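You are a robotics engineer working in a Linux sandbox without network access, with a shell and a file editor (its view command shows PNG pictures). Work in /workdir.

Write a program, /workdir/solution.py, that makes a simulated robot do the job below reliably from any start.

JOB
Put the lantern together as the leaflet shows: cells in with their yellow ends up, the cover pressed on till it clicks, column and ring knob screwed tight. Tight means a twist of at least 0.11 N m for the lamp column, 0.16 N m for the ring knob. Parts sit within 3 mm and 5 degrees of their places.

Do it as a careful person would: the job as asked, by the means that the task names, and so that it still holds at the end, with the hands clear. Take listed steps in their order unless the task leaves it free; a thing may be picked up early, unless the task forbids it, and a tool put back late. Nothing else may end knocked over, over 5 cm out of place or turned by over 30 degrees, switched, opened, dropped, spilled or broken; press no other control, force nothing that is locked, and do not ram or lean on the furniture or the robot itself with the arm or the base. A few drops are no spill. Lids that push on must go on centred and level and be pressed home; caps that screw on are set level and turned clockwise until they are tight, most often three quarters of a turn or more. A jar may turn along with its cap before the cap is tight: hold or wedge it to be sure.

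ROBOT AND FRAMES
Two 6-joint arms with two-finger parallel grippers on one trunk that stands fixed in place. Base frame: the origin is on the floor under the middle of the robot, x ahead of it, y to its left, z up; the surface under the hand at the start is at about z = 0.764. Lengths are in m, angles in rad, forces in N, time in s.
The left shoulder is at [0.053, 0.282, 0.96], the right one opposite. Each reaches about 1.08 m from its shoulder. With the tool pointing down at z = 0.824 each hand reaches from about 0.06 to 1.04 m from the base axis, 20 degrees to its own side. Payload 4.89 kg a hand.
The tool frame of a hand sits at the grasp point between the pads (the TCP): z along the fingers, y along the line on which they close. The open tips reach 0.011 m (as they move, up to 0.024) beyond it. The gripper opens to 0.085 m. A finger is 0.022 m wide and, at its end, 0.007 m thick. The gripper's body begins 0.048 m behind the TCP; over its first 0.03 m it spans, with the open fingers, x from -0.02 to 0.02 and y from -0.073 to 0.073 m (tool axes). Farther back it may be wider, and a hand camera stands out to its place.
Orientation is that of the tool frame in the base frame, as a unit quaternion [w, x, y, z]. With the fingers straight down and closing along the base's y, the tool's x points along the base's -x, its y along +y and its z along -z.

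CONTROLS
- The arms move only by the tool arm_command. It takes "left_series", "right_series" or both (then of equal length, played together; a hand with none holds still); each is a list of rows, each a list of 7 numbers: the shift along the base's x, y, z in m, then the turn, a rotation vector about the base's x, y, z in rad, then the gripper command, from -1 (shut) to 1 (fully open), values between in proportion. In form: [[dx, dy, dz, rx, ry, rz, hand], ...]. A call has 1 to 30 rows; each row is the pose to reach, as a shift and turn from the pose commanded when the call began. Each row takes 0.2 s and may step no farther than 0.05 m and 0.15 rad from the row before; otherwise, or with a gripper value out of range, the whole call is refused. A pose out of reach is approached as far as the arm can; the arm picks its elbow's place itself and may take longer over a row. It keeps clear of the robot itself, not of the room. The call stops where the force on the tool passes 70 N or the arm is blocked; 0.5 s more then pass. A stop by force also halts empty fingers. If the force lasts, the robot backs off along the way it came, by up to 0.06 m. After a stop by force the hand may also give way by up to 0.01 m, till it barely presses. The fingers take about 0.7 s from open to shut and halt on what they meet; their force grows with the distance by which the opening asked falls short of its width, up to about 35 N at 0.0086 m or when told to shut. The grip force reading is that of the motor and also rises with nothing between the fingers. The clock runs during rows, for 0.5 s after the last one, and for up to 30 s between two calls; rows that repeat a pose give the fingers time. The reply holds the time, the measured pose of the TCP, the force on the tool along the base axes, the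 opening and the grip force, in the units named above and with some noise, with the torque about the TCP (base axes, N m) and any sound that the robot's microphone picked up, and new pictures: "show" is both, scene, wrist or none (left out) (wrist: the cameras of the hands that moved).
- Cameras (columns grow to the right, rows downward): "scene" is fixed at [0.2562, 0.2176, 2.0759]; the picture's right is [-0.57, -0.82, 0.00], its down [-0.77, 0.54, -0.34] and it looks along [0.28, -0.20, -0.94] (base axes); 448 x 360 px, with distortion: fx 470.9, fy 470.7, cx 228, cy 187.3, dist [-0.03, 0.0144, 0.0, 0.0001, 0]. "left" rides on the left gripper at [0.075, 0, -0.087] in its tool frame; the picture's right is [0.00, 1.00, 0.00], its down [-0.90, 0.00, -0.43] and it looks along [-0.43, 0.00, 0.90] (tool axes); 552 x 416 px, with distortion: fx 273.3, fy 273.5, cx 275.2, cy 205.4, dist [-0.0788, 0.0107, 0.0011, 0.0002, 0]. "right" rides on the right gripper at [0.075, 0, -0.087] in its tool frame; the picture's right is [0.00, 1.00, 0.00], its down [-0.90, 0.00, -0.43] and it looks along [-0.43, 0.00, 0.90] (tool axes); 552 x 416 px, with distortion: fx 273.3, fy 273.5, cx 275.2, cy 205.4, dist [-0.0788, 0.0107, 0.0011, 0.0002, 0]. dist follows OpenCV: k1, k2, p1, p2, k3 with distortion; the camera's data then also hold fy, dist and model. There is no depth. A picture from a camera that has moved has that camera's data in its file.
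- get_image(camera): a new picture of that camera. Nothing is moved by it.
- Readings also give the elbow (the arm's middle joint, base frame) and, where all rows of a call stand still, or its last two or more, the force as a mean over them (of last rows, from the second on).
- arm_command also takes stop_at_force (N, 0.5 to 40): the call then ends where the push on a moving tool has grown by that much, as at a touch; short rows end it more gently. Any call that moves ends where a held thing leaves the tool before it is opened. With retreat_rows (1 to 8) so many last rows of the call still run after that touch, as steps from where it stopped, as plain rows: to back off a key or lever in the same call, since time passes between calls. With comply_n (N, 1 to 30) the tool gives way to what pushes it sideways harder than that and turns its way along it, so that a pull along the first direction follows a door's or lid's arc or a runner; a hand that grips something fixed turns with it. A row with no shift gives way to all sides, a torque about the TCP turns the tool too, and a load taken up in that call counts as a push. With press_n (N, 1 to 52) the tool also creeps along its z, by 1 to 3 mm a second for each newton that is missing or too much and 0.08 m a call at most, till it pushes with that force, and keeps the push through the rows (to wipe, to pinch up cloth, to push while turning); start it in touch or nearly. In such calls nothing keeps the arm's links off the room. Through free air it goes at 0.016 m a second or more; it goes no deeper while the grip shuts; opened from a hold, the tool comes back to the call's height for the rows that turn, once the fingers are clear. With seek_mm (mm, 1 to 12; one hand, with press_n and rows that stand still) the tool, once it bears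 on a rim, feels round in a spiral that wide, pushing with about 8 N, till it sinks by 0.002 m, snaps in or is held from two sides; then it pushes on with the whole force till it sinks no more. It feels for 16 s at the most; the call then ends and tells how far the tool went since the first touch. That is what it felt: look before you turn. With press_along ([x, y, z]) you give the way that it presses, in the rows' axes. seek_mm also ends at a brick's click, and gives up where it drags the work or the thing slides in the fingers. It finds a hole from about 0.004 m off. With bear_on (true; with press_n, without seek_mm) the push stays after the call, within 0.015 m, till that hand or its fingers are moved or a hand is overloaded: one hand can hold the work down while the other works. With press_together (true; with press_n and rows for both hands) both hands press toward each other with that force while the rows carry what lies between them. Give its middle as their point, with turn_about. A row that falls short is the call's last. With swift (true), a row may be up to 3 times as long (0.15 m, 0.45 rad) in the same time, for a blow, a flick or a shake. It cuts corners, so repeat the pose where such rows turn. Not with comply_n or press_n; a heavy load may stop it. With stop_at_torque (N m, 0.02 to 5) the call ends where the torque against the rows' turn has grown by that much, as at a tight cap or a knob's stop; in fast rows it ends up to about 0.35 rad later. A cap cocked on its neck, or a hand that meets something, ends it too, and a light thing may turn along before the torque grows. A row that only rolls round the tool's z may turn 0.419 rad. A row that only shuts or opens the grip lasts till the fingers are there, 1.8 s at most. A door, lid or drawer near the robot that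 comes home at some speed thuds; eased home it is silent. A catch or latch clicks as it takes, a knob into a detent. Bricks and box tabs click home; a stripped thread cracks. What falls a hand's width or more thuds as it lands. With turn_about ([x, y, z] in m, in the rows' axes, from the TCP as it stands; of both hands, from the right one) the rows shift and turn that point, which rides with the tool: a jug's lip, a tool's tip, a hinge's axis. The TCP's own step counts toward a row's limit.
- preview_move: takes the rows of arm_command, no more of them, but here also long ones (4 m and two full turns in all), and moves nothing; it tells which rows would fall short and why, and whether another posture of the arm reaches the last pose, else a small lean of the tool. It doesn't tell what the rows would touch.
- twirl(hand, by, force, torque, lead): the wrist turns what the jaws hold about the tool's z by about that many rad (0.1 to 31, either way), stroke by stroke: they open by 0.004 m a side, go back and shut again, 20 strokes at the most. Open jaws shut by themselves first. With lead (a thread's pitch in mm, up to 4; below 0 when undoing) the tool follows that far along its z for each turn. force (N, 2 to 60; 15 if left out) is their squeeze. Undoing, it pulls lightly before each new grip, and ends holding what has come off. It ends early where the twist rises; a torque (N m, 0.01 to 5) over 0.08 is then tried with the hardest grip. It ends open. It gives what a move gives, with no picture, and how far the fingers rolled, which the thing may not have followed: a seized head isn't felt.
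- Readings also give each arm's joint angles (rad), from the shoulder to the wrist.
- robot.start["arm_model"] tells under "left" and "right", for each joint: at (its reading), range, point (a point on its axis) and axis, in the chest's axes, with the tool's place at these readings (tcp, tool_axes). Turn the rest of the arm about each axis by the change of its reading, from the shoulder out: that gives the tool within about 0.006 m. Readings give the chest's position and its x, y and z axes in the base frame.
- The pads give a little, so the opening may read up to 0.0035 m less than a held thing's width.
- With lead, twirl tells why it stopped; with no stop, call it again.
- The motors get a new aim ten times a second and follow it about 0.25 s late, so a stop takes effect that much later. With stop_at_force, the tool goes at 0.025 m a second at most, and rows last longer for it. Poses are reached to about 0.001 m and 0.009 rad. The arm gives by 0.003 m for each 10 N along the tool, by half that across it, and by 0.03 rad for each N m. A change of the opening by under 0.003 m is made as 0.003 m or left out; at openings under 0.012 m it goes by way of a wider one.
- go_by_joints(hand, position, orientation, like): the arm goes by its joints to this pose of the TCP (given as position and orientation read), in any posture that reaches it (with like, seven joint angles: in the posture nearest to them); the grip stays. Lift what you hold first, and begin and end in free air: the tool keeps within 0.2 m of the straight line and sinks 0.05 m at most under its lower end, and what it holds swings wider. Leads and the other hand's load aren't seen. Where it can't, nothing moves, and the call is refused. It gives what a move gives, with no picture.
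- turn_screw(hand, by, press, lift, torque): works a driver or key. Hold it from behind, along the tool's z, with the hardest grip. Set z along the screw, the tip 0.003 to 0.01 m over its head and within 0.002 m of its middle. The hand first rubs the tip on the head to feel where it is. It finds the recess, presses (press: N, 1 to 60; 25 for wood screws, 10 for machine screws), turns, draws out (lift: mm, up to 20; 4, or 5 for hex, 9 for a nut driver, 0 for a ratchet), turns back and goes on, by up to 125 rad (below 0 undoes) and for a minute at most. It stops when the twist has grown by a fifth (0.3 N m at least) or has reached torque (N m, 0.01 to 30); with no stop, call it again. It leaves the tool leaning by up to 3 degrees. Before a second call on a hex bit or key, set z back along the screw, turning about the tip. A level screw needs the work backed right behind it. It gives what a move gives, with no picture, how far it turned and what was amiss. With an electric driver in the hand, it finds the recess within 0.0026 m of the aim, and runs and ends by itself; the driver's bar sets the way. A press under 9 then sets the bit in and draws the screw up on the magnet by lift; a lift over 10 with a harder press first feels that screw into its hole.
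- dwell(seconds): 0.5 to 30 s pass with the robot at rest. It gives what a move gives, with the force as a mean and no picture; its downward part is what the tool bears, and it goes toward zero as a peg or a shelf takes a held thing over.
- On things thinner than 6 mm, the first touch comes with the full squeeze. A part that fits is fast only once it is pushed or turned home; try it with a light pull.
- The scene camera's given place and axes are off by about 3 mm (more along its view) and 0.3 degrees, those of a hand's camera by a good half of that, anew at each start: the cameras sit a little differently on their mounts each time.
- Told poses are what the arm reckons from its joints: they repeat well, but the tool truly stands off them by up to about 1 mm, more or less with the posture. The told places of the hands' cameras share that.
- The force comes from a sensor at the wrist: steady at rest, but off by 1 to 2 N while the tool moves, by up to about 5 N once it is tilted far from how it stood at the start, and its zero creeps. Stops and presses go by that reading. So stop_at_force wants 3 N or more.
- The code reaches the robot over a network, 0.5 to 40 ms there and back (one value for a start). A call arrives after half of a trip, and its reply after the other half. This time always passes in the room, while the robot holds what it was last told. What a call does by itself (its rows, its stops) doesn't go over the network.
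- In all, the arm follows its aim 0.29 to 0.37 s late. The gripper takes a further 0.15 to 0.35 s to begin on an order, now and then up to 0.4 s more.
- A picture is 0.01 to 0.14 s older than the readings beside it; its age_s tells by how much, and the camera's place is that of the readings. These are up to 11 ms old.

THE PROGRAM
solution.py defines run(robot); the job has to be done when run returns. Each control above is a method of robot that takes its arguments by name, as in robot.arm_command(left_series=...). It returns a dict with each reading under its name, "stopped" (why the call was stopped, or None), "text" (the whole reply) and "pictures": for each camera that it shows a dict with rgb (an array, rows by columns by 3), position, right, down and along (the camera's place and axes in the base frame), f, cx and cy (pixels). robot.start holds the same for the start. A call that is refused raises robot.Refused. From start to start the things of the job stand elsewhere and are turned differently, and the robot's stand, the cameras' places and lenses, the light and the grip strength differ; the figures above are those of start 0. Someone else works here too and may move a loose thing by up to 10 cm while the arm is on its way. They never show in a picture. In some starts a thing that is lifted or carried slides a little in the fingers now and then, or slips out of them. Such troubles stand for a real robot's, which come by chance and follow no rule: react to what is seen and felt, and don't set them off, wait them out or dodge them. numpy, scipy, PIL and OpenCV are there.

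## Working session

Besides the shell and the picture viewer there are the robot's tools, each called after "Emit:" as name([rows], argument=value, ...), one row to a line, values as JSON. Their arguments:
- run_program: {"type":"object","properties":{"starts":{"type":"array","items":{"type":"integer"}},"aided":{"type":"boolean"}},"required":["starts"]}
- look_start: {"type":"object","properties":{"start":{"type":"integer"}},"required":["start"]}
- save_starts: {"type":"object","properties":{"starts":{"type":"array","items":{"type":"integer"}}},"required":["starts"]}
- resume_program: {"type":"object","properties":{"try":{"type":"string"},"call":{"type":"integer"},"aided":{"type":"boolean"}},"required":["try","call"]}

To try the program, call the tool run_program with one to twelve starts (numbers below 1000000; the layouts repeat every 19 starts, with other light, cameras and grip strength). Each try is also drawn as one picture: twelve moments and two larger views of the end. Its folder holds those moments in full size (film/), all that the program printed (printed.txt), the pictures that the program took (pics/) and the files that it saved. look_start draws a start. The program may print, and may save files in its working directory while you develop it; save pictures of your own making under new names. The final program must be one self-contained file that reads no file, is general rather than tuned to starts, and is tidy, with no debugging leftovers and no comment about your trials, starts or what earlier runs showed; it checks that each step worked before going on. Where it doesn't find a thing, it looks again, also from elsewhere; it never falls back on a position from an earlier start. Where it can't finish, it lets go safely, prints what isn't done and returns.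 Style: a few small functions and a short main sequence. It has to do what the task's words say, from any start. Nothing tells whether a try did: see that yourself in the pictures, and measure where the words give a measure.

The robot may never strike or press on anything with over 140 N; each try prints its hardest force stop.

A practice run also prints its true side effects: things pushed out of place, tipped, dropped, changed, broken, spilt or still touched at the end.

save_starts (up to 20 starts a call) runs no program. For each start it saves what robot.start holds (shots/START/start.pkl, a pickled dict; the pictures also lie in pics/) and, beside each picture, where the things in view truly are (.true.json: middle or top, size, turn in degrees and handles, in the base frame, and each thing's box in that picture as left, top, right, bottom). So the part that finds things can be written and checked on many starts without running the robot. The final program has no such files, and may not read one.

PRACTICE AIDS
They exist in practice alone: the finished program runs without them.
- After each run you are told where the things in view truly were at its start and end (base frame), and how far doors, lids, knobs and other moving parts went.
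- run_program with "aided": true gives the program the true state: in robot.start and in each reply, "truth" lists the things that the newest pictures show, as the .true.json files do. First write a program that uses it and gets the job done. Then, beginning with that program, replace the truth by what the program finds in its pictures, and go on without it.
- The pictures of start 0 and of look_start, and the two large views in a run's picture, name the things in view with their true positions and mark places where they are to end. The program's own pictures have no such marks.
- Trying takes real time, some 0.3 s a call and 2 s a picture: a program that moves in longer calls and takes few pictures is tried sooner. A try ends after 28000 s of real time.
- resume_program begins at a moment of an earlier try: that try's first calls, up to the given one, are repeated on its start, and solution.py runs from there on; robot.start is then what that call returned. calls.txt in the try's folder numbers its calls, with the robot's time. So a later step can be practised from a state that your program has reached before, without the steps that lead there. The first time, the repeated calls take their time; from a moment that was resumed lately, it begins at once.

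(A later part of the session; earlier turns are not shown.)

```bash
cd /workdir; pgrep -fa survey_test | head -3; grep -c . tmp/survey.txt; grep -v "s $" tmp/survey.txt; grep -n "def caught\|def bring_beside\|def best_apart" src/*.py
```

```text
104
start24@41 19s cell 0.36 !!MISS globe
start24@223 14s cone 0.23 !![1.0, -1.0, -0.0] 0/180
start24@241 12s cone 0.27 !![-1.0, 1.0, -0.0] 0/180
start29@364 12s glob 0.21 !![2.0, -4.0, 1.0] 8/12
start31@3 19s knob 0.42 !![2.0, -1.0, -3.0] 107/90
start31@55 19s cell 0.32
start33@3 21s cell 0.37 !![4.0, -2.0, 0.0] 90/90
src/3_search.py:209:def best_apart(fits, count):
src/7_skills.py:78:def bring_beside(bench, arm, over):
src/7_skills.py:106:def caught(arm, unloaded):
```

```bash
cd /workdir && wc -l src/*.py && cat mk.sh && ls && ls runs | tail -30
```

```text
  193 src/1_shapes.py
  200 src/2_vision.py
  261 src/3_search.py
  200 src/4_arms.py
  168 src/5_bench.py
  168 src/6_plans.py
  296 src/7_skills.py
 1486 total
#!/bin/sh
cd /workdir; if [ "$1" = final ]; then cat src/[0-9]*.py > solution.py; else cat src/[0-9]*.py dev/wrap.py | sed "s/^_DROP=0.0/_DROP=${1:-0.0}/" > solution.py; fi; python -m py_compile solution.py
__pycache__
dev
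mk.sh
pics
runs
shots
solution.py
src
start0
tmp
018_start9
019_start11
019_start12
019_start14
019_start5
019_start7
019_start9
020_start14
021_start14
022_start5
023_start15
023_start16
023_start17
023_start18
023_start19
023_start20
023_start21
023_start22
023_start23
023_start25
024_start24
024_start26
024_start27
024_start30
025_start28
025_start29
025_start31
025_start32
025_start33
025_start49
```

```bash
cd /workdir && cat src/1_shapes.py src/2_vision.py
```

```text
"""Assembles the camping lantern: cells, cover, column, cone, globe, hood, ring knob."""
import itertools
from contextlib import contextmanager
from dataclasses import dataclass, replace
from functools import cached_property

import cv2
import numpy as np
from scipy.ndimage import maximum_filter
from scipy.spatial import cKDTree
from scipy.spatial.transform import Rotation

# ---------------------------------------------------------------- geometry

UP = np.array([0.0, 0.0, 1.0])
DOWN = np.diag([-1.0, 1.0, -1.0])
TABLE_Z = 0.764
BOARD_Z = TABLE_Z + 0.008
BOARD_HALF = np.array([0.165, 0.3])
HOLDERS = [((-0.083, 0.196), (0.021, 0.072)), ((0.07, -0.14), (0.025, 0.025))]  # on the board: middle, half size


def unit(v):
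    return v / (np.linalg.norm(v, axis=-1, keepdims=True) + 1e-12)


def turn(rotvec):
    return cv2.Rodrigues(np.array(rotvec, float))[0]


def heading(angle):
    return np.array([np.cos(angle), np.sin(angle), 0.0])


def swing(a, b):
    """The smallest rotation that takes direction a to direction b."""
    return turn(unit(np.cross(a, b)) * np.arccos(np.clip(a @ b, -1, 1)))


@dataclass
class Pose:
    p: np.ndarray
    R: np.ndarray

    def __matmul__(self, other):
        return Pose(self.p + self.R @ other.p, self.R @ other.R)

    def inverse(self):
        return Pose(-self.R.T @ self.p, self.R.T)

    def world(self, points):
        return np.asarray(points) @ self.R.T + self.p

    def local(self, points):
        return (np.asarray(points) - self.p) @ self.R

    def shifted(self, shift):
        return Pose(self.p + shift, self.R)

    @property
    def axis(self):
        return self.R[:, 2]


def spun(angle):
    return Pose(np.zeros(3), turn(UP * angle))


def upright(xy, z, yaw=0.0):
    return Pose(np.array([xy[0], xy[1], z]), turn(UP * yaw))


# ---------------------------------------------------------------- the parts

def circle(count):
    angles = np.linspace(0, 2 * np.pi, count, endpoint=False)
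    return np.c_[np.cos(angles), np.sin(angles), np.zeros(count)]


class Shape:
    """A body of revolution, given in mm. Profile and rims are (radius, height), colours (radius, height, name).

    It is gripped where it is `width` wide, with the fingertips down to `lowest` and the tool at one of
    the `leans`. A part that may lie on its side is then gripped at the `lying_grips`, best at the first.
    """

    def __init__(self, name, profile, rims, colours, width=0.0, lowest=0.0, leans=(), lying_grips=(),
                 bore=0.0, holes=(), ring=None, clear=False):
        self.name, self.leans, self.clear, self.rolls = name, leans, clear, bool(lying_grips)
        self.profile, self.rims, self.holes = (np.array(table) / 1000 for table in (profile, rims, holes))
        self.width, self.lowest, self.bore, *self.lying_grips = np.array([width, lowest, bore, *lying_grips]) / 1000
        self.colours = [((circle(8) * r + UP * h) / 1000, colour) for r, h, colour in colours]
        self.radius, self.length = self.profile.max(axis=0)
        self.drums = [tuple(corner) for corner in self.profile[1:]]
        edges = [*zip(self.profile, self.profile[1:]), (self.profile[-1], (self.bore, self.length))]
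        self.ring = None if ring is None else np.array(ring) / 1000
        if ring:
            self.length = self.ring.sum()
            self.drums.append((self.radius, self.length))
            edges.append(((self.radius, self.ring[0]), (0.005, self.length)))
        levels = np.vstack([np.linspace(a, b, int(np.hypot(*np.subtract(b, a)) / 0.006) + 2) for a, b in edges])
        self.skin = np.vstack([circle(int(r / 0.001) + 3) * r + UP * h for r, h in levels])

    def radius_at(self, height):
        return np.interp(height, self.profile[:, 1], self.profile[:, 0])


SOCKETS = 24 * circle(3)[:, :2]
BASE = Shape("base", [(47.8, 0), (47.8, 39.5), (43.3, 39.6), (43.3, 47), (42, 48)],
             [(47.5, 7.5), (47.9, 15.9), (47.8, 39.7), (43.2, 47.1)], [(39, 45, "red")],
             holes=[(*s, 47.9, 9.8) for s in SOCKETS])
CELL = Shape("cell", [(9.1, 0), (9.1, 64)], [(9.2, 1.7), (9.2, 52.6), (8.6, 64.2), (5, 64.2)],
             [(4, 12, "blue"), (4, 28, "blue"), (4, 57, "yellow")],
             width=18, lowest=46, leans=(0, 0.25, -0.25, 0.45), lying_grips=(36, 10, 54))
COVER = Shape("cover", [(47.7, 0), (47.7, 34), (45, 37), (24.8, 37.1), (24.8, 48), (4, 49), (4, 61)],
              [(47.6, 0.2), (47.6, 34), (44.9, 37.4), (24.6, 38.5), (24.6, 48.4), (3.9, 50.2), (4, 60.6)],
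              [(38, 25, "dark")],
              width=49, lowest=39, leans=(0, 0.25, -0.25, 0.45))
COLUMN = Shape("column", [(12, 0), (12, 78.5), (10, 80), (3.9, 80.1), (3.9, 112), (3, 114)],
               [(12, 1), (12, 78.7), (3.9, 80.7), (3, 114.2)], [(6, h, "pale") for h in (35, 50, 70)],
               width=24, lowest=58, leans=(0,), lying_grips=(50, 10, 96))
CONE = Shape("cone", [(22.3, 0), (22.3, 8.3), (15.4, 18)],
             [(22.2, 0.2), (15.4, 18.2), (12.2, 18.3), (12.4, 1.4)], [(14, 18, "grey")],
             width=44.5, lowest=2, leans=(0.7, -0.7), bore=12.4)
GLOBE = Shape("globe", [(27.8, 0), (27.8, 95)], [(27.8, 0.2), (27.9, 95.2)],
              [(22, h, "pale") for h in (25, 50, 75)],
              width=56, lowest=67, leans=(0, 0.25, 0.45, 0.65), lying_grips=(60, 8, 87), bore=25.5, clear=True)
HOOD = Shape("hood", [(45, 0), (45.8, 2.5), (15.7, 15), (15.7, 25.9)],
             [(46, 2.5), (16, 15), (15.6, 24.5), (4.4, 25.9)], [(36, 5, "red")],
             width=32, lowest=17.5, leans=(0, 0.25, -0.25, 0.45))
KNOB = Shape("knob", [(13.3, 0), (13.3, 19)], [(13, 0.1), (13.3, 18.3), (4.9, 0.1)],
             [(7, 6, "dark"), (7, 14, "dark")],
             width=27.5, lowest=4, leans=(0,), lying_grips=(7.7,), ring=(28.5, 12.2, 2.9))


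FOUND, SEEN, SURE = 0.2, 0.25, 0.36  # scores: the share of a part's outline that lies on edges in the pictures


@dataclass(eq=False)
class Part:
    shape: Shape
    pose: Pose
    score: float = 0.0

    @property
    def middle(self):
        return self.pose.p + self.pose.axis * self.shape.length / 2

    @property
    def skin(self):
        return self.pose.world(self.shape.skin)

    @property
    def lying(self):
        return abs(self.pose.axis[2]) < 0.7

    @property
    def sure(self):
        return self.score > (SEEN if self.shape.clear else SURE)

    def apart_from(self, parts):
        return distance_to(parts, self.middle) > self.shape.radius / 2


def distance_to(parts, points):
    """The distance of points from the nearest of the parts, each taken as a stack of cylinders."""
    best = np.full(np.shape(points)[:-1], 1.0)
    for part in parts:
        q = part.pose.local(points)
        r, h = np.hypot(q[..., 0], q[..., 1]), q[..., 2]
        for radius, height in part.shape.drums:
            side, end = r - radius, np.maximum(-h, h - height)
            outside = np.hypot(np.maximum(side, 0), np.maximum(end, 0))
            best = np.minimum(best, outside + np.minimum(np.maximum(side, end), 0))
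    return best


def tip_depth(gap):
    """How far the fingertips reach beyond the TCP at this opening."""
    return np.sqrt(0.0571 ** 2 - (gap / 2 - 0.0054) ** 2) - 0.0324


def gripper_boxes(gap):
    """Low and high corners of the gripper's boxes in the tool frame: pads, fingers, links, palm."""
    g, t = gap / 2, tip_depth(gap)
    sides = [((-0.011, g, t - 0.038), (0.011, g + 0.007, t)),
             ((-0.011, g + 0.006, t - 0.045), (0.011, g + 0.015, t - 0.007)),
             ((-0.019, g + 0.002, -0.06), (0.019, g + 0.03, t - 0.038))]
    boxes = [box for lo, hi in sides for box in ((lo, hi), ((lo[0], -hi[1], lo[2]), (hi[0], -lo[1], hi[2])))]
    wide = max(g + 0.031, 0.06)
    return np.array(boxes + [((-0.02, -wide, -0.095), (0.02, wide, -0.048))])


# ---------------------------------------------------------------- pictures

ORIENTATIONS = 8


class View:
    """A hand camera's picture, with the places of the camera and of the gripper in it."""

    def __init__(self, picture, tool, gap):
        self.tool, self.boxes, self.lens = tool, gripper_boxes(gap), picture
        axes = np.array([picture["right"], picture["down"], picture["along"]], float).T
        self.told = self.camera = Pose(np.array(picture["position"], float), axes)
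        self.rgb = np.asarray(picture["rgb"], np.float32)
        opponent = np.array([[2.2, -2.2, 0], [0, -1.3, 1.3], [1 / 3, 1 / 3, 1 / 3]], np.float32)
        self.image = cv2.GaussianBlur(self.rgb @ opponent.T, (0, 0), 0.7)

    @cached_property
    def colours(self):
        return colour_maps(self.rgb)

    @cached_property
    def edges(self):
        return edge_maps(self.image)

    def project(self, points, camera=None):
        q = (camera or self.camera).local(points)
        x, y = np.clip(q[:, :2] / np.maximum(q[:, 2:], 1e-3), -1.6, 1.6).T
        k1, k2, p1, p2, k3 = self.lens["dist"]
        r = x * x + y * y
        gain = 1 + r * (k1 + r * (k2 + r * k3))
        u = x * gain + 2 * p1 * x * y + p2 * (r + 2 * x * x)
        v = y * gain + p1 * (r + 2 * y * y) + 2 * p2 * x * y
        return np.c_[u * self.lens["f"] + self.lens["cx"], v * self.lens["fy"] + self.lens["cy"]]

    def sees(self, points, parts=()):
        """Which points lie in the picture and behind neither the gripper nor the parts."""
        pixels = self.project(points)
        seen = ((pixels > 5) & (pixels < np.array(self.image.shape[1::-1]) - 6)).all(axis=1)
        eye = self.tool.local(self.camera.p)
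        rays = self.tool.local(points) - eye + 1e-9
        low, high = (self.boxes - eye).transpose(1, 2, 0)[..., None] / rays.T[:, None]
        enter, leave = np.minimum(low, high).max(axis=0), np.maximum(low, high).min(axis=0)
        seen &= ~((enter < leave) & (enter < 1)).any(axis=0)
        for part in parts:
            seen[seen] = ~hidden_by(part, points[seen], self.camera.p)
        return seen


def colour_maps(rgb):
    """Masks of the scene's colours. Wood and tablecloth share one tint; grey things fall short of it."""
    log = np.log(cv2.GaussianBlur(rgb, (0, 0), 1.0) + 8)
    red, blue, light = log[..., 0] - log[..., 1], log[..., 2] - log[..., 1], log.mean(axis=2)
    wood = (blue < -0.2) & (blue > -0.6) & (red > 0.12) & (red < 0.45)
    tint = cv2.GaussianBlur(red + 0.53 * blue, (0, 0), 1.1)
    tint -= np.median(tint[wood] if wood.mean() > 0.03 else tint)
    plain = (red > -0.25) & (blue > -0.5)
    dark = light < np.percentile(light[:len(light) * 6 // 10], 75) - 0.55
    return {"red": red > 0.8, "blue": (red < -0.25) & (blue > 0), "yellow": (blue < -0.42) & (tint < -0.07),
            "dark": plain & dark & (red < 0.17), "grey": plain & (tint < -0.03), "pale": plain & ~dark & (tint < -0.03),
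            "wood": wood, "foreign": tint < -0.05}


def edge_maps(image):
    """For each direction, how clearly an edge runs across it at each pixel (0 to 1)."""
    image = cv2.GaussianBlur(image, (0, 0), 0.7)
    level = cv2.GaussianBlur(image[..., 2], (0, 0), 2.5) + 30
    gx, gy = (cv2.Sobel(image, cv2.CV_32F, *d) / 8 for d in ((1, 0), (0, 1)))
    xx, xy, yy = ((a * b).sum(axis=2) / level ** 2 for a, b in ((gx, gx), (gx, gy), (gy, gy)))
    angles = np.arange(ORIENTATIONS) * np.pi / ORIENTATIONS
    across = np.sqrt(np.abs([xx * c * c + 2 * xy * c * s + yy * s * s
                             for c, s in zip(np.cos(angles).tolist(), np.sin(angles).tolist())]))
    excess = np.maximum(across - 1.5 * np.roll(across, ORIENTATIONS // 2, axis=0), 0)
    return (excess ** 2 / (excess ** 2 + 0.02 ** 2)).astype(np.float16)


def hidden_by(part, points, eye):
    """Which points a part hides from the eye."""
    shape = part.shape
    start, size = part.pose.local(points), np.hypot(shape.radius, shape.length / 2)
    rays, to_middle = unit(part.pose.local(eye) - start), UP * shape.length / 2 - start
    nearest = (to_middle * rays).sum(axis=1)
    hidden = ((to_middle ** 2).sum(axis=1) - nearest ** 2 < size ** 2) & (not shape.clear)
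    if hidden.any():
        first, last = (np.maximum(nearest[hidden, None] + end, 0.001) for end in (-size, size))
        steps = first + (last - first) * np.linspace(0, 1, 28) ** 1.5
        q = start[hidden, None] + steps[..., None] * rays[hidden, None]
        r, h = np.hypot(q[..., 0], q[..., 1]), q[..., 2]
        depth = np.minimum.reduce([h, shape.profile[-1, 1] - h, shape.radius_at(h) - r, r - shape.bore])
        hidden[hidden] = (depth > 5e-4).any(axis=1)
    return hidden


def outline(shape, eye):
    """Points and tangents of the rims and silhouettes seen from the eye, in the part's frame."""
    points, tangents = [], []

    def ring_of(radius):
        out = circle(int(np.clip(radius * 2000, 12, 64)))
        return out, out[:, [1, 0, 2]] * [-1, 1, 0]

    for x, y, h, r in [(0, 0, h, r) for r, h in shape.rims] + list(shape.holes):
        out, along = ring_of(r)
        points.append(out * r + [x, y, h])
        tangents.append(along)
    for (r0, h0), (r1, h1) in zip(shape.profile, shape.profile[1:]):
        if h1 - h0 < 0.005:
            continue
        cosine = (r0 + (r1 - r0) / (h1 - h0) * (eye[2] - h0)) / (np.hypot(*eye[:2]) + 1e-9)
        for side in (-1, 1) if abs(cosine) < 1 else ():
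            out = heading(np.arctan2(eye[1], eye[0]) + side * np.arccos(cosine))
            line = np.linspace(out * r0 + UP * h0, out * r1 + UP * h1, int((h1 - h0) / 0.003) + 2)[1:-1]
            points.append(line)
            tangents.append(np.tile(unit(out * (r1 - r0) + UP * (h1 - h0)), (len(line), 1)))
    if shape.ring is not None:
        h, r, tube = shape.ring
        out, around = circle(28)[:, None, [0, 2, 1]], circle(14)
        normals = out * around[:, :1] + around[:, 1:2] * [0, 1, 0]
        surface = out * r + UP * h + tube * normals
        grazed = np.abs((normals * unit(surface - eye)).sum(axis=2)) < 0.22
        grazed &= ((normals * out).sum(axis=2) > -0.3) | (abs(unit(eye - UP * h)[1]) > 0.3)
        points.append(surface[grazed])
        tangents.append(unit(np.cross(normals, surface - eye))[grazed])
    return np.vstack(points), np.vstack(tangents)


def contour(view, part, others):
    """The visible outline: its points in the part's frame, their pixels and their normals."""
    points, tangents = outline(part.shape, part.pose.local(view.camera.p))
    world = part.pose.world(points)
    keep = view.sees(world, [part, *others])
    pixels = view.project(world[keep])
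    along = unit(view.project(part.pose.world(points + tangents * 1e-4)[keep]) - pixels)
    return points[keep], pixels, along[:, ::-1] * [1, -1]


def nearest_edges(view, shape, pixels, normals, reach):
    """For each pixel the offset along its normal to the likeliest edge, and that edge's strength."""
    offsets = np.arange(-reach - 1, reach + 1.01, 0.5)
    grid = (pixels[:, None] + offsets[:, None] * normals[:, None]).astype(np.float32)
    aside = (normals[:, None, ::-1] * [1, -1]).astype(np.float32)
    lines = sum(cv2.remap(view.image, grid + k * aside, None, cv2.INTER_CUBIC) for k in (-1, 0, 1)) / 3
    slope = np.linalg.norm(lines[:, 2:] - lines[:, :-2], axis=2) / (lines[..., 2].mean(axis=1, keepdims=True) + 30)
    before, here, after = slope[:, :-2], slope[:, 1:-1], slope[:, 2:]
    merit = (here > before) * (here >= after) * here / (here + 0.1) * np.exp(-(offsets[2:-2] / reach) ** 2)
    best = np.arange(len(pixels)), merit.argmax(axis=1)
    bend = np.minimum(before[best] + after[best] - 2 * here[best], -1e-6)
    offset = offsets[2:-2][best[1]] + np.clip(0.25 * (before[best] - after[best]) / bend, -0.25, 0.25)
    return offset, (merit[best] > 0) * here[best] ** 2 / (here[best] ** 2 + (0.025 if shape.clear else 0.05) ** 2)


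def adjust(model, sigma, views, others=(), reaches=(3, 2.5, 2, 1.5, 1.5)):
    """Fits parameters x to the pictures' edges; model(x) gives parts and a correction of the camera."""
    sigma, x = np.array(sigma, float), np.zeros(len(sigma))
    for reach in reaches:
        parts, fix = model(x)
        matches = []
        for view, (k, part) in itertools.product(views, enumerate(parts)):
            if fix is not None:
                view.camera = view.told @ fix
            points, pixels, normals = contour(view, part, [*others, *parts[:k], *parts[k + 1:]])
            if len(points):
                offset, strength = nearest_edges(view, part.shape, pixels, normals, reach)
                matches.append((view, k, points, pixels + offset[:, None] * normals, normals, strength))
        if not matches:
            break

        def misfit(x):
            parts, fix = model(x)
            return np.concatenate([((view.project(parts[k].pose.world(points), fix and view.told @ fix) - edge)
                                    * normals).sum(axis=1) for view, k, points, edge, normals, _ in matches])

        error, strength = misfit(x), np.concatenate([m[-1] for m in matches])
        jacobian = np.array([(misfit(x + 0.01 * d) - error) / 0.01 for d in np.diag(sigma)]).T
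        step = np.zeros(len(x))
        for _ in range(5):
            weight = strength / (1 + ((error + jacobian @ step) / (0.3 * reach)) ** 2) ** 2
            step = -np.linalg.solve(jacobian.T * weight @ jacobian + np.eye(len(x)),
                                    jacobian.T @ (weight * error) + x / sigma)
        x = x + step * sigma
    return x


def moved(part, x, axes=np.eye(3), pivot=None):
    """The part shifted by x[:3] and tipped by x[3:6] in these axes, and spun about its own by x[6]."""
    pivot = part.middle if pivot is None else pivot
    tip = turn(axes @ x[3:6])
    return Part(part.shape, Pose(pivot + tip @ (part.pose.p - pivot) + axes @ x[:3], tip @ part.pose.R @ turn(UP * x[6])))


def support(parts, views, others=()):
    """The share of the parts' visible outlines that lies on an edge."""
    good, count = 0.0, 0
    for view, part in itertools.product(views, parts):
        points, pixels, normals = contour(view, part, [other for other in (*parts, *others) if other is not part])
        if len(points):
            offset, strength = nearest_edges(view, part.shape, pixels, normals, 1.5)
            good, count = good + (strength * np.exp(-(offset / 0.8) ** 2)).sum(), count + len(points)
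    return good / (count + 10)
```

```bash
cd /workdir && cat src/3_search.py src/4_arms.py
```

```text
# ---------------------------------------------------------------- finding things

GRID = 0.004
LEAFLET_HALF = 0.21
LEVEL = np.eye(3)[:2]


def table_grid(z, centre=(0.72, 0.0), half=(0.36, 0.6)):
    x, y = np.meshgrid(*[np.arange(c - h, c + h, GRID) for c, h in zip(centre, half)], indexing="ij")
    return np.dstack([x, y, np.full_like(x, z)])


def colour_share(views, colours, points, others=()):
    """For each point, the share of the views that show one of these colours there."""
    flat = points.reshape(-1, 3)
    hits, seen = np.zeros(len(flat)), np.zeros(len(flat))
    for view in views:
        visible = view.sees(flat, others)
        u, v = np.round(view.project(flat[visible])).astype(int).T
        hits[visible] += np.any([view.colours[c][v, u] for c in colours], axis=0)
        seen += visible
    return (hits / np.maximum(seen, 1)).reshape(points.shape[:-1])


def solid(mask, size=3):
    return cv2.morphologyEx(mask.astype(np.uint8), cv2.MORPH_OPEN, np.ones((size, size)))


def find_board(views):
    """The pose of the board's top, x across it and away from the robot."""
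    grid = table_grid(BOARD_Z)
    count, labels, stats, _ = cv2.connectedComponentsWithStats(solid(colour_share(views, ["wood"], grid) > 0.5))
    if count < 2:
        return None
    points = grid[labels == 1 + stats[1:, cv2.CC_STAT_AREA].argmax()]
    centre, size, angle = cv2.minAreaRect(points[:, :2].astype(np.float32))
    if np.abs(np.sort(size) - 2 * BOARD_HALF).max() > 0.04:
        return None
    return upright(centre, BOARD_Z, np.radians((angle + 45) % 90 - 45))


def find_leaflet(views, board):
    """The pose of the leaflet that leans behind the board: at the middle of its foot, z up the sheet."""
    sheet = board @ Pose(np.array([BOARD_HALF[0] + 0.02, 0, TABLE_Z - BOARD_Z]), turn([0, 0.5, 0]))
    across = np.arange(-0.4, 0.4, GRID)
    paper = colour_share(views, ["grey"], sheet.world([[(0, y, z) for y in across] for z in (0.008, 0.02, 0.035)]))
    fit = np.convolve(paper.mean(axis=0) - 0.4, np.ones(int(2 * LEAFLET_HALF / GRID)), "same")
    return sheet.shifted(sheet.R[:, 1] * across[fit.argmax()])


class Table:
    """What stays where it is: the board with its holders, the leaflet, the things beside the board."""

    def __init__(self):
        self.board, self.leaflet, self.clutter = None, None, np.zeros((0, 3))

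    def find(self, views):
        board = self.board = find_board(views)
        if not board:
            return False
        self.leaflet = find_leaflet(views, board)
        sheet = [(0, y, z) for y in np.linspace(-1, 1, 38) * (LEAFLET_HALF + 0.01) for z in np.arange(0, 0.31, 0.012)]
        holders = [table_grid(0.016, middle, half).reshape(-1, 3) for middle, half in HOLDERS]
        grid = table_grid(BOARD_Z + 0.016, board.p[:2] + [0.03, 0], BOARD_HALF + [0.13, 0.28])
        far = (self.beyond_edge(grid)[..., 1] > 0.09) | (board.local(grid)[..., 0] > BOARD_HALF[0] + 0.07)
        beside = solid(colour_share(views, ["foreign"], grid) > 0.6) * far
        beside = grid[::2, ::2][beside[::2, ::2] > 0]
        self.clutter = np.vstack([self.leaflet.world(sheet), *map(board.world, holders), beside, beside + UP * 0.035])
        return True

    def beyond_edge(self, points):
        """How far points lie outside the board's edges, along its x and y."""
        return np.abs(self.board.local(points)[..., :2]) - BOARD_HALF if self.board else -BOARD_HALF

    def floor(self, points, margin=0.0):
        return np.where(self.beyond_edge(points).max(axis=-1) < margin, BOARD_Z, TABLE_Z)

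    def floors(self, spot):
        """The heights at which a thing may stand here: two near the board's edge."""
        return {float(self.floor(spot, margin)) for margin in (-0.01, 0.01)}

    def settled(self, part, tilt=0.03, drop=0.002):
        """The part laid exactly on the nearest floor, or None if it is farther from that than tilt and drop."""
        axis, height = part.pose.axis, part.shape.radius if part.lying else part.shape.length / 2
        z = min((floor + height for floor in self.floors(part.middle)), key=lambda z: abs(z - part.middle[2]))
        level = unit(axis * [1, 1, 0]) if part.lying else UP
        if axis @ level < np.cos(tilt) or abs(z - part.middle[2]) > drop:
            return None
        foot = np.r_[part.middle[:2], z] - level * part.shape.length / 2
        return Part(part.shape, Pose(foot, swing(axis, level) @ part.pose.R), part.score)

    def behind_leaflet(self, points):
        q = self.leaflet.local(points)
        return (q[..., 0] > 0.005) & (np.abs(q[..., 1]) < LEAFLET_HALF - 0.005)


def lying_at(shape, spot, z, yaw):
    """The pose of a part on its side, with its top toward yaw and its own y upward."""
    R = turn(UP * (yaw + np.pi / 2)) @ turn([np.pi / 2, 0, 0])
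    return Pose(upright(spot, z + shape.radius).p - R[:, 2] * shape.length / 2, R)


def attitudes(shape, spot, table):
    """The ways a part may rest with its middle over this spot."""
    board, beyond = table.board, table.beyond_edge(spot)
    spins = {BASE: np.arange(10) * 2 * np.pi / 30, KNOB: np.arange(6) * np.pi / 6}.get(shape, [0.0])
    poses = [upright(spot, z, spin) for z in table.floors(spot) for spin in spins]
    if abs(beyond.max()) < shape.radius + 0.01 and shape.radius > 0.02:
        k = beyond.argmax()
        outward = board.R[:, k] * np.sign(board.local(spot)[k])
        for tilt in (0.0, 0.14, 0.27):
            R = turn(np.cross(UP, outward) * tilt)
            poses.append(Pose(upright(spot, BOARD_Z - 0.006 * tilt).p - R[:, 2] * [1, 1, 0] * shape.length / 2, R))
    if shape.rolls:
        yaws = np.arange(18 if shape.clear else 36) * np.pi / 18
        poses += [lying_at(shape, spot, z, yaw) for z in table.floors(spot) for yaw in yaws]
    parts = [Part(shape, pose) for pose in poses]
    if shape is KNOB:  # on its side, it may also have rolled, or have tipped over onto its ring
        parts += [moved(part, np.array([0, drop, 0, tip, 0, 0, spin]), part.pose.R) for part in parts if part.lying
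                  for drop, tip, spin in ((0, 0, 0.7), (0, 0, -0.7), (-0.0023, 0.38, 0))]
    return parts


def slide_onto_edges(parts, views, span, others=(), axes=LEVEL):
    """The shift along the axes, up to span, that lays the parts' outlines on most edges, and their share."""
    step = 0.0055 * min((np.linalg.norm(view.camera.p - parts[-1].middle) for view in views), default=1.0)
    steps = np.linspace(-span, span, 2 * round(span / step) + 1)
    shifts = np.dstack(np.meshgrid(*[steps] * len(axes))).reshape(-1, len(axes))
    total, count = np.zeros(len(shifts)), 10
    for view, part in itertools.product(views, parts):
        _, pixels, normals = contour(view, part, [other for other in (*parts, *others) if other is not part])
        origin, *ends = view.project(part.middle + np.vstack([np.zeros(3), axes * 0.001]))
        places = pixels + (shifts @ (np.array(ends) - origin) * 1000)[:, None]
        u, v = np.clip(np.round(places), 0, np.array(view.image.shape[1::-1]) - 1).astype(int).transpose(2, 0, 1)
        bins = np.round(np.arctan2(normals[:, 1], normals[:, 0]) / np.pi * ORIENTATIONS).astype(int) % ORIENTATIONS
        total, count = total + view.edges[bins, v, u].sum(axis=1, dtype=np.float32), count + len(pixels)
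    return shifts[total.argmax()] @ axes, total.max() / count


def colour_match(part, views, others):
    """From 0 to 1: the part shows its colours, above all at its top, and they end at its outline."""
    shares = [colour_share(views, [colour], part.pose.world(ring), others).mean() for ring, colour in part.shape.colours]
    spilt = []
    for view in views:
        pixels = view.project(part.skin)
        middle, rays = pixels.mean(axis=0), circle(24)[:, :2]
        corners = pixels[(pixels @ rays.T).argmax(axis=0)]
        around = np.vstack([corners, (corners + np.roll(corners, 1, axis=0)) / 2])
        around = around + 6 * unit(around - middle)
        u, v = np.clip(np.round(around), 0, np.array(view.image.shape[1::-1]) - 1).astype(int).T
        spilt.append(np.any([view.colours[colour][v, u] for _, colour in part.shape.colours], axis=0).mean())
    return min(0.1 + 1.6 * np.mean(shares), 0.1 + 3 * shares[-1], 1.0) * (1 - np.mean(spilt))


def nudged(part, views, others, span, axes=LEVEL):
    """The part slid onto the edges near it."""
    shift, share = slide_onto_edges([part], views, span, others, axes)
    return Part(part.shape, part.pose.shifted(shift), share)


def refine(part, views, others, height=0.0005, tipping=0.005):
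    """The part's pose fitted to the pictures, and scored by its edges."""
    sigma = [0.004, 0.004, height, tipping, tipping, 0.1, 0.3]
    part = moved(part, adjust(lambda x: ([moved(part, x)], None), sigma, views, others, (4, 3, 2.5, 2, 1.5, 1.5)))
    part.score = support([part], views, others)
    return part


def rested(part, views, table, others):
    """The fit near a guess, scored by edges and colours: flat on the floor unless it is clearly propped up."""
    fit = refine(part, views, others, height=0.002, tipping=0.1)
    flat = table.settled(fit, tilt=0.2, drop=0.006)
    flat = flat and refine(flat, views, others)
    if flat and flat.score > 0.85 * fit.score:
        fit = flat
    fit.score *= colour_match(fit, views, others)
    return fit


def best_views(views, spot, others=(), count=3):
    """The nearest views that show a spot and what is round it."""
    others = [other for other in others if distance_to([other], spot) > 0]
    around = spot + np.array([[0, 0, 0], [0.03, 0, 0.03], [-0.03, 0, 0], [0, 0.03, 0], [0, -0.03, 0]])
    seen = [(-view.sees(around).sum() * view.sees(around[:1], others).sum(), np.linalg.norm(view.camera.p - spot), k)
            for k, view in enumerate(views)]
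    return [views[k] for hits, _, k in sorted(seen)[:count] if hits <= -3]


def likely_spots(shape, views, table, others, count=60):
    """Spots on and around the board where the pictures agree on the shape's colours."""
    levels = [(BOARD_Z + max(ring[0, 2] for ring, _ in shape.colours[:2]), 0.6 * shape.radius)]
    levels += [(BOARD_Z - 0.004 + shape.radius, shape.length / 4)] * shape.rolls
    spots = []
    for z, blur in levels:
        grid = table_grid(z, table.board.p[:2] - [0.02, 0], BOARD_HALF + [0.13, 0.16])
        shares = [colour_share(views, [colour], grid, others) for colour in {colour for _, colour in shape.colours}]
        share = sum(shares) * (distance_to(others, grid) > 0.003) * ~table.behind_leaflet(grid + [0.02, 0, 0])
        near, far = (cv2.GaussianBlur(share, (0, 0), k * blur / GRID) for k in (1, 3))
        merit = (near - 0.7 * far) * np.all([maximum_filter(share, 21) > 0 for share in shares], axis=0)
        peaks = (merit == maximum_filter(merit, 7)) & (merit > 0.04)
        spots += zip(merit[peaks], grid[peaks])
    chosen = []
    for _, spot in sorted(spots, key=lambda s: -s[0]):
        if all(np.linalg.norm((spot - other)[:2]) > 0.012 for other in chosen):
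            chosen.append(spot)
    return chosen[:count]


def best_apart(fits, count):
    """The best of the fits that are not the same thing seen twice."""
    found = []
    for fit in sorted(fits, key=lambda fit: -fit.score):
        if fit.score > FOUND and fit.apart_from(found):
            found.append(fit)
    return found[:count]


def search(shape, views, table, others, wanted=1, known=()):
    """The best fits of a shape beside the other parts. Likely spots are tried by the dozen until the fits are sure."""
    fits = list(known)
    for k, spot in enumerate(likely_spots(shape, views, table, others)):
        if k % 12 == 0 and sum(fit.sure for fit in best_apart(fits, wanted)) == wanted:
            break
        near = best_views(views, spot, others)
        guesses = [nudged(part, near[:2], (), 0.015) for part in attitudes(shape, spot, table) if near]
        guesses = [part for part in guesses if part.score > FOUND / 2
                   and part.apart_from(others) and not table.behind_leaflet(part.skin).any()]
        for part in guesses:
            part.score *= colour_match(part, near[:2], ())
        guesses = sorted((part for part in guesses if part.score > FOUND / 2), key=lambda part: -part.score)
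        fits += [rested(part, near, table, others) for part in guesses[:3]]
    return best_apart(fits, wanted)


def placed(stack, x):
    """A stack of parts shifted by x[:3] and turned by x[3] about the axis of the lowest."""
    return [moved(part, np.r_[x[:3], 0, 0, x[3], 0], pivot=stack[0].pose.p) for part in stack]


def fit_stack(stack, views, others=()):
    """The score and the fit of a stack near its place; it is taken to have slid only if that fits clearly better."""
    fits = []
    for shift in (np.zeros(3), slide_onto_edges(stack, views, 0.008, others)[0]):
        start = placed(stack, np.r_[shift, 0])
        fit = placed(start, adjust(lambda x: (placed(start, x), None), [0.003, 0.003, 0.0001, 0.1], views, others))
        fits.append((support(fit, views, others) - 6 * np.linalg.norm(fit[0].pose.p - stack[0].pose.p), fit))
    return max(fits, key=lambda fit: fit[0])


def relocated(stack, views, board):
    """The stack moved to where on the board it fits best, and then turned."""
    spots = board.world(table_grid(0.0, (0, 0), BOARD_HALF - 0.02)[::5, ::5].reshape(-1, 3))
    shifts = np.c_[spots - stack[0].pose.p, np.zeros(len(spots))]
    for moves, span in ((shifts, 0.011), (np.outer(np.arange(48), [0, 0, 0, np.pi / 24]), 0.003)):
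        tries = [placed(stack, move) for move in moves]
        slides = [slide_onto_edges(there, best_views(views, there[0].middle, count=2), span) for there in tries]
        best = np.argmax([share for _, share in slides])
        stack = placed(tries[best], np.r_[slides[best][0], 0])
    return stack


# ---------------------------------------------------------------- the arms

OPEN = 0.085
APPROACH, RELEASE = 0.02, 0.01  # how much wider than a part the fingers open
MAX_ROLL = 2.95
HOUSING = np.array([((-0.034, -0.034, -0.17), (0.034, 0.034, -0.092)),
                    ((-0.052, -0.03, -0.12), (-0.03, 0.03, -0.082)),
                    ((0.03, -0.03, -0.115), (0.1, 0.03, -0.082))])
LINK_RADIUS = 0.045
# The room that is needed and the room that is liked: fingers, rest of the hand, wrist and forearm, held part.
NEEDED_ROOM = np.repeat([0.0005, 0.004, 0.005, 0.003], [4, 6, 4, 1])
LIKED_ROOM = np.repeat([0.008, 0.02, 0.03, 0.025], [4, 6, 4, 1])


class Trouble(Exception):
    """A step did not go as planned."""


def tool_frame(bearing, lean=0.0):
    """Fingers down with the camera toward the bearing; a positive lean lowers the camera."""
    return turn(UP * bearing) @ turn([0, lean, 0]) @ np.diag([1.0, -1.0, -1.0])


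def hand_points(gap, count):
    """A lattice of points in each box of the hand, in the tool frame."""
    boxes = np.vstack([gripper_boxes(gap), HOUSING])
    shares = np.array(list(itertools.product(np.linspace(0, 1, count), repeat=3)))
    return boxes[:, :1] + shares * (boxes[:, 1:] - boxes[:, :1])


def between(a, b, step=0.04):
    """Poses on the straight way from a to b, a left out."""
    spin = Rotation.from_matrix(b.R @ a.R.T).as_rotvec()
    count = int(max(np.linalg.norm(b.p - a.p) / step, np.linalg.norm(spin) / 0.12)) + 1
    return [Pose(a.p + (b.p - a.p) * t, turn(spin * t) @ a.R) for t in np.arange(1, count + 1) / count]


class Arm:
    """One arm: its readings, its geometry and its plain moves."""

    def __init__(self, robot, side):
        self.robot, self.side, self.sign = robot, side, {"left": 1, "right": -1}[side]
        self.shoulder = np.array(robot.start["chest position"]) + robot.start["arm_model"][side]["point"][0]
        self.rest = Pose(np.array([0.4, 0.46 * self.sign, 1.08]), DOWN)
        self.grip, self.held, self.heard, self.unloaded = OPEN, None, "", 0.0
        self.camera_fix, self.calibrated = Pose(np.zeros(3), np.eye(3)), False
        self.read(robot.start)

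    def read(self, reply):
        w, *xyz = reply[self.side + "_orientation"]
        self.tool = Pose(np.array(reply[self.side + "_position"]), Rotation.from_quat([*xyz, w]).as_matrix())
        self.gap, self.push, self.twist = (reply[self.side + "_finger_gap"], reply[self.side + "_ft_force"][2],
                                           reply[self.side + "_ft_torque"][2])
        self.stopped, self.text = reply["stopped"], reply["text"]
        self.heard += "".join(line for line in self.text.splitlines() if line.startswith("heard"))

    def look(self):
        view = View(self.robot.get_image(camera=self.side)["pictures"][self.side], self.tool, self.gap)
        view.arm, view.camera = self, view.told @ self.camera_fix
        return view

    def wrist(self, position, axis):
        """The wrist's centre, the bearing of the arm's plane and the axis on which the hand swivels."""
        centre = position - 0.242 * axis
        x, y, _ = centre - self.shoulder
        bearing = np.arctan2(y, x) + self.sign * np.arcsin(0.1333 / max(np.hypot(x, y), 0.14))
        return centre, bearing, unit(np.cross(axis, heading(bearing + np.pi / 2)))

    def roll(self, tool):
        """The angle of the last joint, about the tool's z."""
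        swivel = self.wrist(tool.p, tool.axis)[2]
        return np.arctan2(swivel @ tool.R[:, 1], -swivel @ tool.R[:, 0])

    def links(self, tool):
        """The line through hand, wrist and forearm, and how much farther the arm could stretch."""
        centre, bearing, swivel = self.wrist(tool.p, tool.axis)
        knuckle, out = centre - 0.0997 * swivel, heading(bearing)
        r, h = (knuckle - self.shoulder) @ out, knuckle[2] - self.shoulder[2]
        span = np.hypot(r, h)
        rise = np.arctan2(h, r) + np.arccos(min((0.425 ** 2 + span ** 2 - 0.392 ** 2) / (0.85 * span), 1))
        elbow = self.shoulder + 0.425 * (out * np.cos(rise) + UP * np.sin(rise))
        line = [tool.p - 0.16 * tool.axis, centre, knuckle, self.shoulder + out * r + UP * h, elbow]
        return np.array(line), min(0.812 - span, r - 0.14)

    def skin(self, tool):
        """Points on the arm, for the other one to keep clear of."""
        line = self.links(tool)[0]
        core = np.vstack([np.linspace(a, b, 6) for a, b in zip(line, line[1:])])
        ball = unit(np.array(list(itertools.product((-1.0, 0.0, 1.0), repeat=3)))) * (LINK_RADIUS + 0.01)
        return np.vstack([(core[:, None] + ball).reshape(-1, 3), tool.world(hand_points(self.gap, 3).reshape(-1, 3))])

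    def risk(self, tool, gap, cloud, table, held=None, needed=NEEDED_ROOM):
        """How tight a pose is among these points: 0 with room all round, infinite if it can't be taken."""
        line, slack = self.links(tool)
        if slack < 0 or abs(self.roll(tool)) > MAX_ROLL:
            return np.inf
        corners, near = hand_points(gap, 2), tool.local(cloud)
        near = near[(np.abs(near + UP * 0.07) < 0.135).all(axis=1)]
        apart = np.maximum(np.maximum(corners[:, :1] - near, near - corners[:, -1:]), 0)
        room = np.sqrt((apart ** 2).sum(axis=2).min(axis=1, initial=1.0))
        corners = tool.world(corners)
        room = list(np.minimum(room, (corners[..., 2] - table.floor(corners, 0.003)).min(axis=1)))
        for a, b in zip(line, line[1:]):
            near = cloud[cloud[:, 2] > min(a[2], b[2]) - 0.08] - a
            near -= np.clip(near @ (b - a) / ((b - a) @ (b - a)), 0, 1)[:, None] * (b - a)
            room.append(min(np.sqrt((near ** 2).sum(axis=1).min(initial=1.0)), b[2] - BOARD_Z) - LINK_RADIUS)
        room.append(1.0)
        if held:
            part = Part(held.shape, tool @ held.pose)
            near = cloud[(np.abs(cloud - part.middle) < 0.1).all(axis=1)]
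            room[-1] = min(distance_to([part], near).min(initial=1.0), part.skin[:, 2].min() - BOARD_Z)
        if (room < needed).any():
            return np.inf
        return (np.maximum(1 - room / LIKED_ROOM, 0) ** 2).sum() + max(1 - slack / 0.03, 0) ** 2

    def sweep(self, a, b):
        """Poses from a to b that roll the hand the way its last joint allows."""
        rolls, bearings = zip(*[(self.roll(end), self.wrist(end.p, end.axis)[1]) for end in (a, b)])
        tip = Rotation.from_matrix(swing(a.axis, b.axis)).as_rotvec()
        count = int(max(np.linalg.norm(b.p - a.p) / 0.039,
                        (np.linalg.norm(tip) + np.ptp(rolls) + np.ptp(bearings)) / 0.115)) + 1
        poses = []
        for t in np.arange(1, count + 1) / count:
            position, z = a.p + (b.p - a.p) * t, turn(tip * t) @ a.axis
            x = turn(z * np.interp(t, (0, 1), rolls)) @ -self.wrist(position, z)[2]
            poses.append(Pose(position, np.c_[x, np.cross(z, x), z]))
        return [pose for start, end in zip([a, *poses], poses) for pose in between(start, end)]

    def climb(self, tool, z):
        """Poses from this one straight up to a height, drawn in where the arm is too short for that."""
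        poses = [tool]
        while poses[-1].p[2] < z - 0.005:
            pose = poses[-1].shifted(UP * min(z - poses[-1].p[2], 0.035))
            short = np.clip(0.005 - self.links(pose)[1], 0, 0.02)
            poses.append(pose.shifted(unit((self.shoulder - pose.p) * [1, 1, 0]) * 1.2 * short))
        return poses

    def call(self, control, **arguments):
        """Runs one of the robot's controls, and checks that a held part has stayed in the fingers."""
        gap, held = self.gap, self.held
        try:
            self.read(control(**arguments))
        except self.robot.Refused as refusal:
            raise Trouble(f"a move was refused: {refusal}") from refusal
        if held and ("left the tool" in self.text or self.gap < 0.003):
            self.held = None
            raise Trouble(f"the {held.shape.name} slipped out of the fingers")
        if held and abs(self.gap - gap) > 0.004:
            raise Trouble(f"the {held.shape.name} turned in the fingers")

    def command(self, rows, **options):
        rows = [[*map(float, row), 2 * self.grip / OPEN - 1] for row in rows]
        self.call(self.robot.arm_command, **{self.side + "_series": rows}, **options)

    def play(self, poses, **options):
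        """Runs through the poses; False if the arm was stopped on the way."""
        while poses:
            rows = [np.r_[pose.p - self.tool.p, Rotation.from_matrix(pose.R @ self.tool.R.T).as_rotvec()]
                    for pose in poses[:30]]
            rows = list(itertools.takewhile(lambda row: np.linalg.norm(row[3:]) < 1.9, rows))
            self.command(rows, **options)
            if self.stopped:
                return False
            poses = poses[len(rows):]
        return True

    def follow(self, poses):
        """Runs through the poses in free air, and mends what is left over at the end."""
        goal = poses[-1]
        if self.play(poses) and np.linalg.norm(self.tool.p - goal.p) > 0.002:
            self.play(between(self.tool, goal))
        if self.stopped or np.linalg.norm(self.tool.p - goal.p) > 0.005:
            raise Trouble(f"the {self.side} hand fell short of its aim")

    def slide(self, goal):
        self.follow(between(self.tool, goal))

    def touch(self, goal, force=5):
        """Goes slowly toward the goal; True if it met something."""
        return not self.play(between(self.tool, goal, 0.01), stop_at_force=force)

    def press(self, force, rows, **options):
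        """Pushes down; the push lasts until ease is called."""
        self.unloaded = self.push
        self.command(np.zeros((rows, 6)), press_n=force, press_along=[0, 0, -1], **options)

    def ease(self):
        for _ in range(4):
            if self.push - self.unloaded > 2:
                self.command([[0, 0, 0.0004 * (self.push - self.unloaded), 0, 0, 0]] * 2)

    def set_grip(self, gap):
        self.grip = min(gap, OPEN)
        self.command(np.zeros((1, 6)))

    def let_go(self):
        self.held = None
        self.set_grip(self.gap + RELEASE)
```

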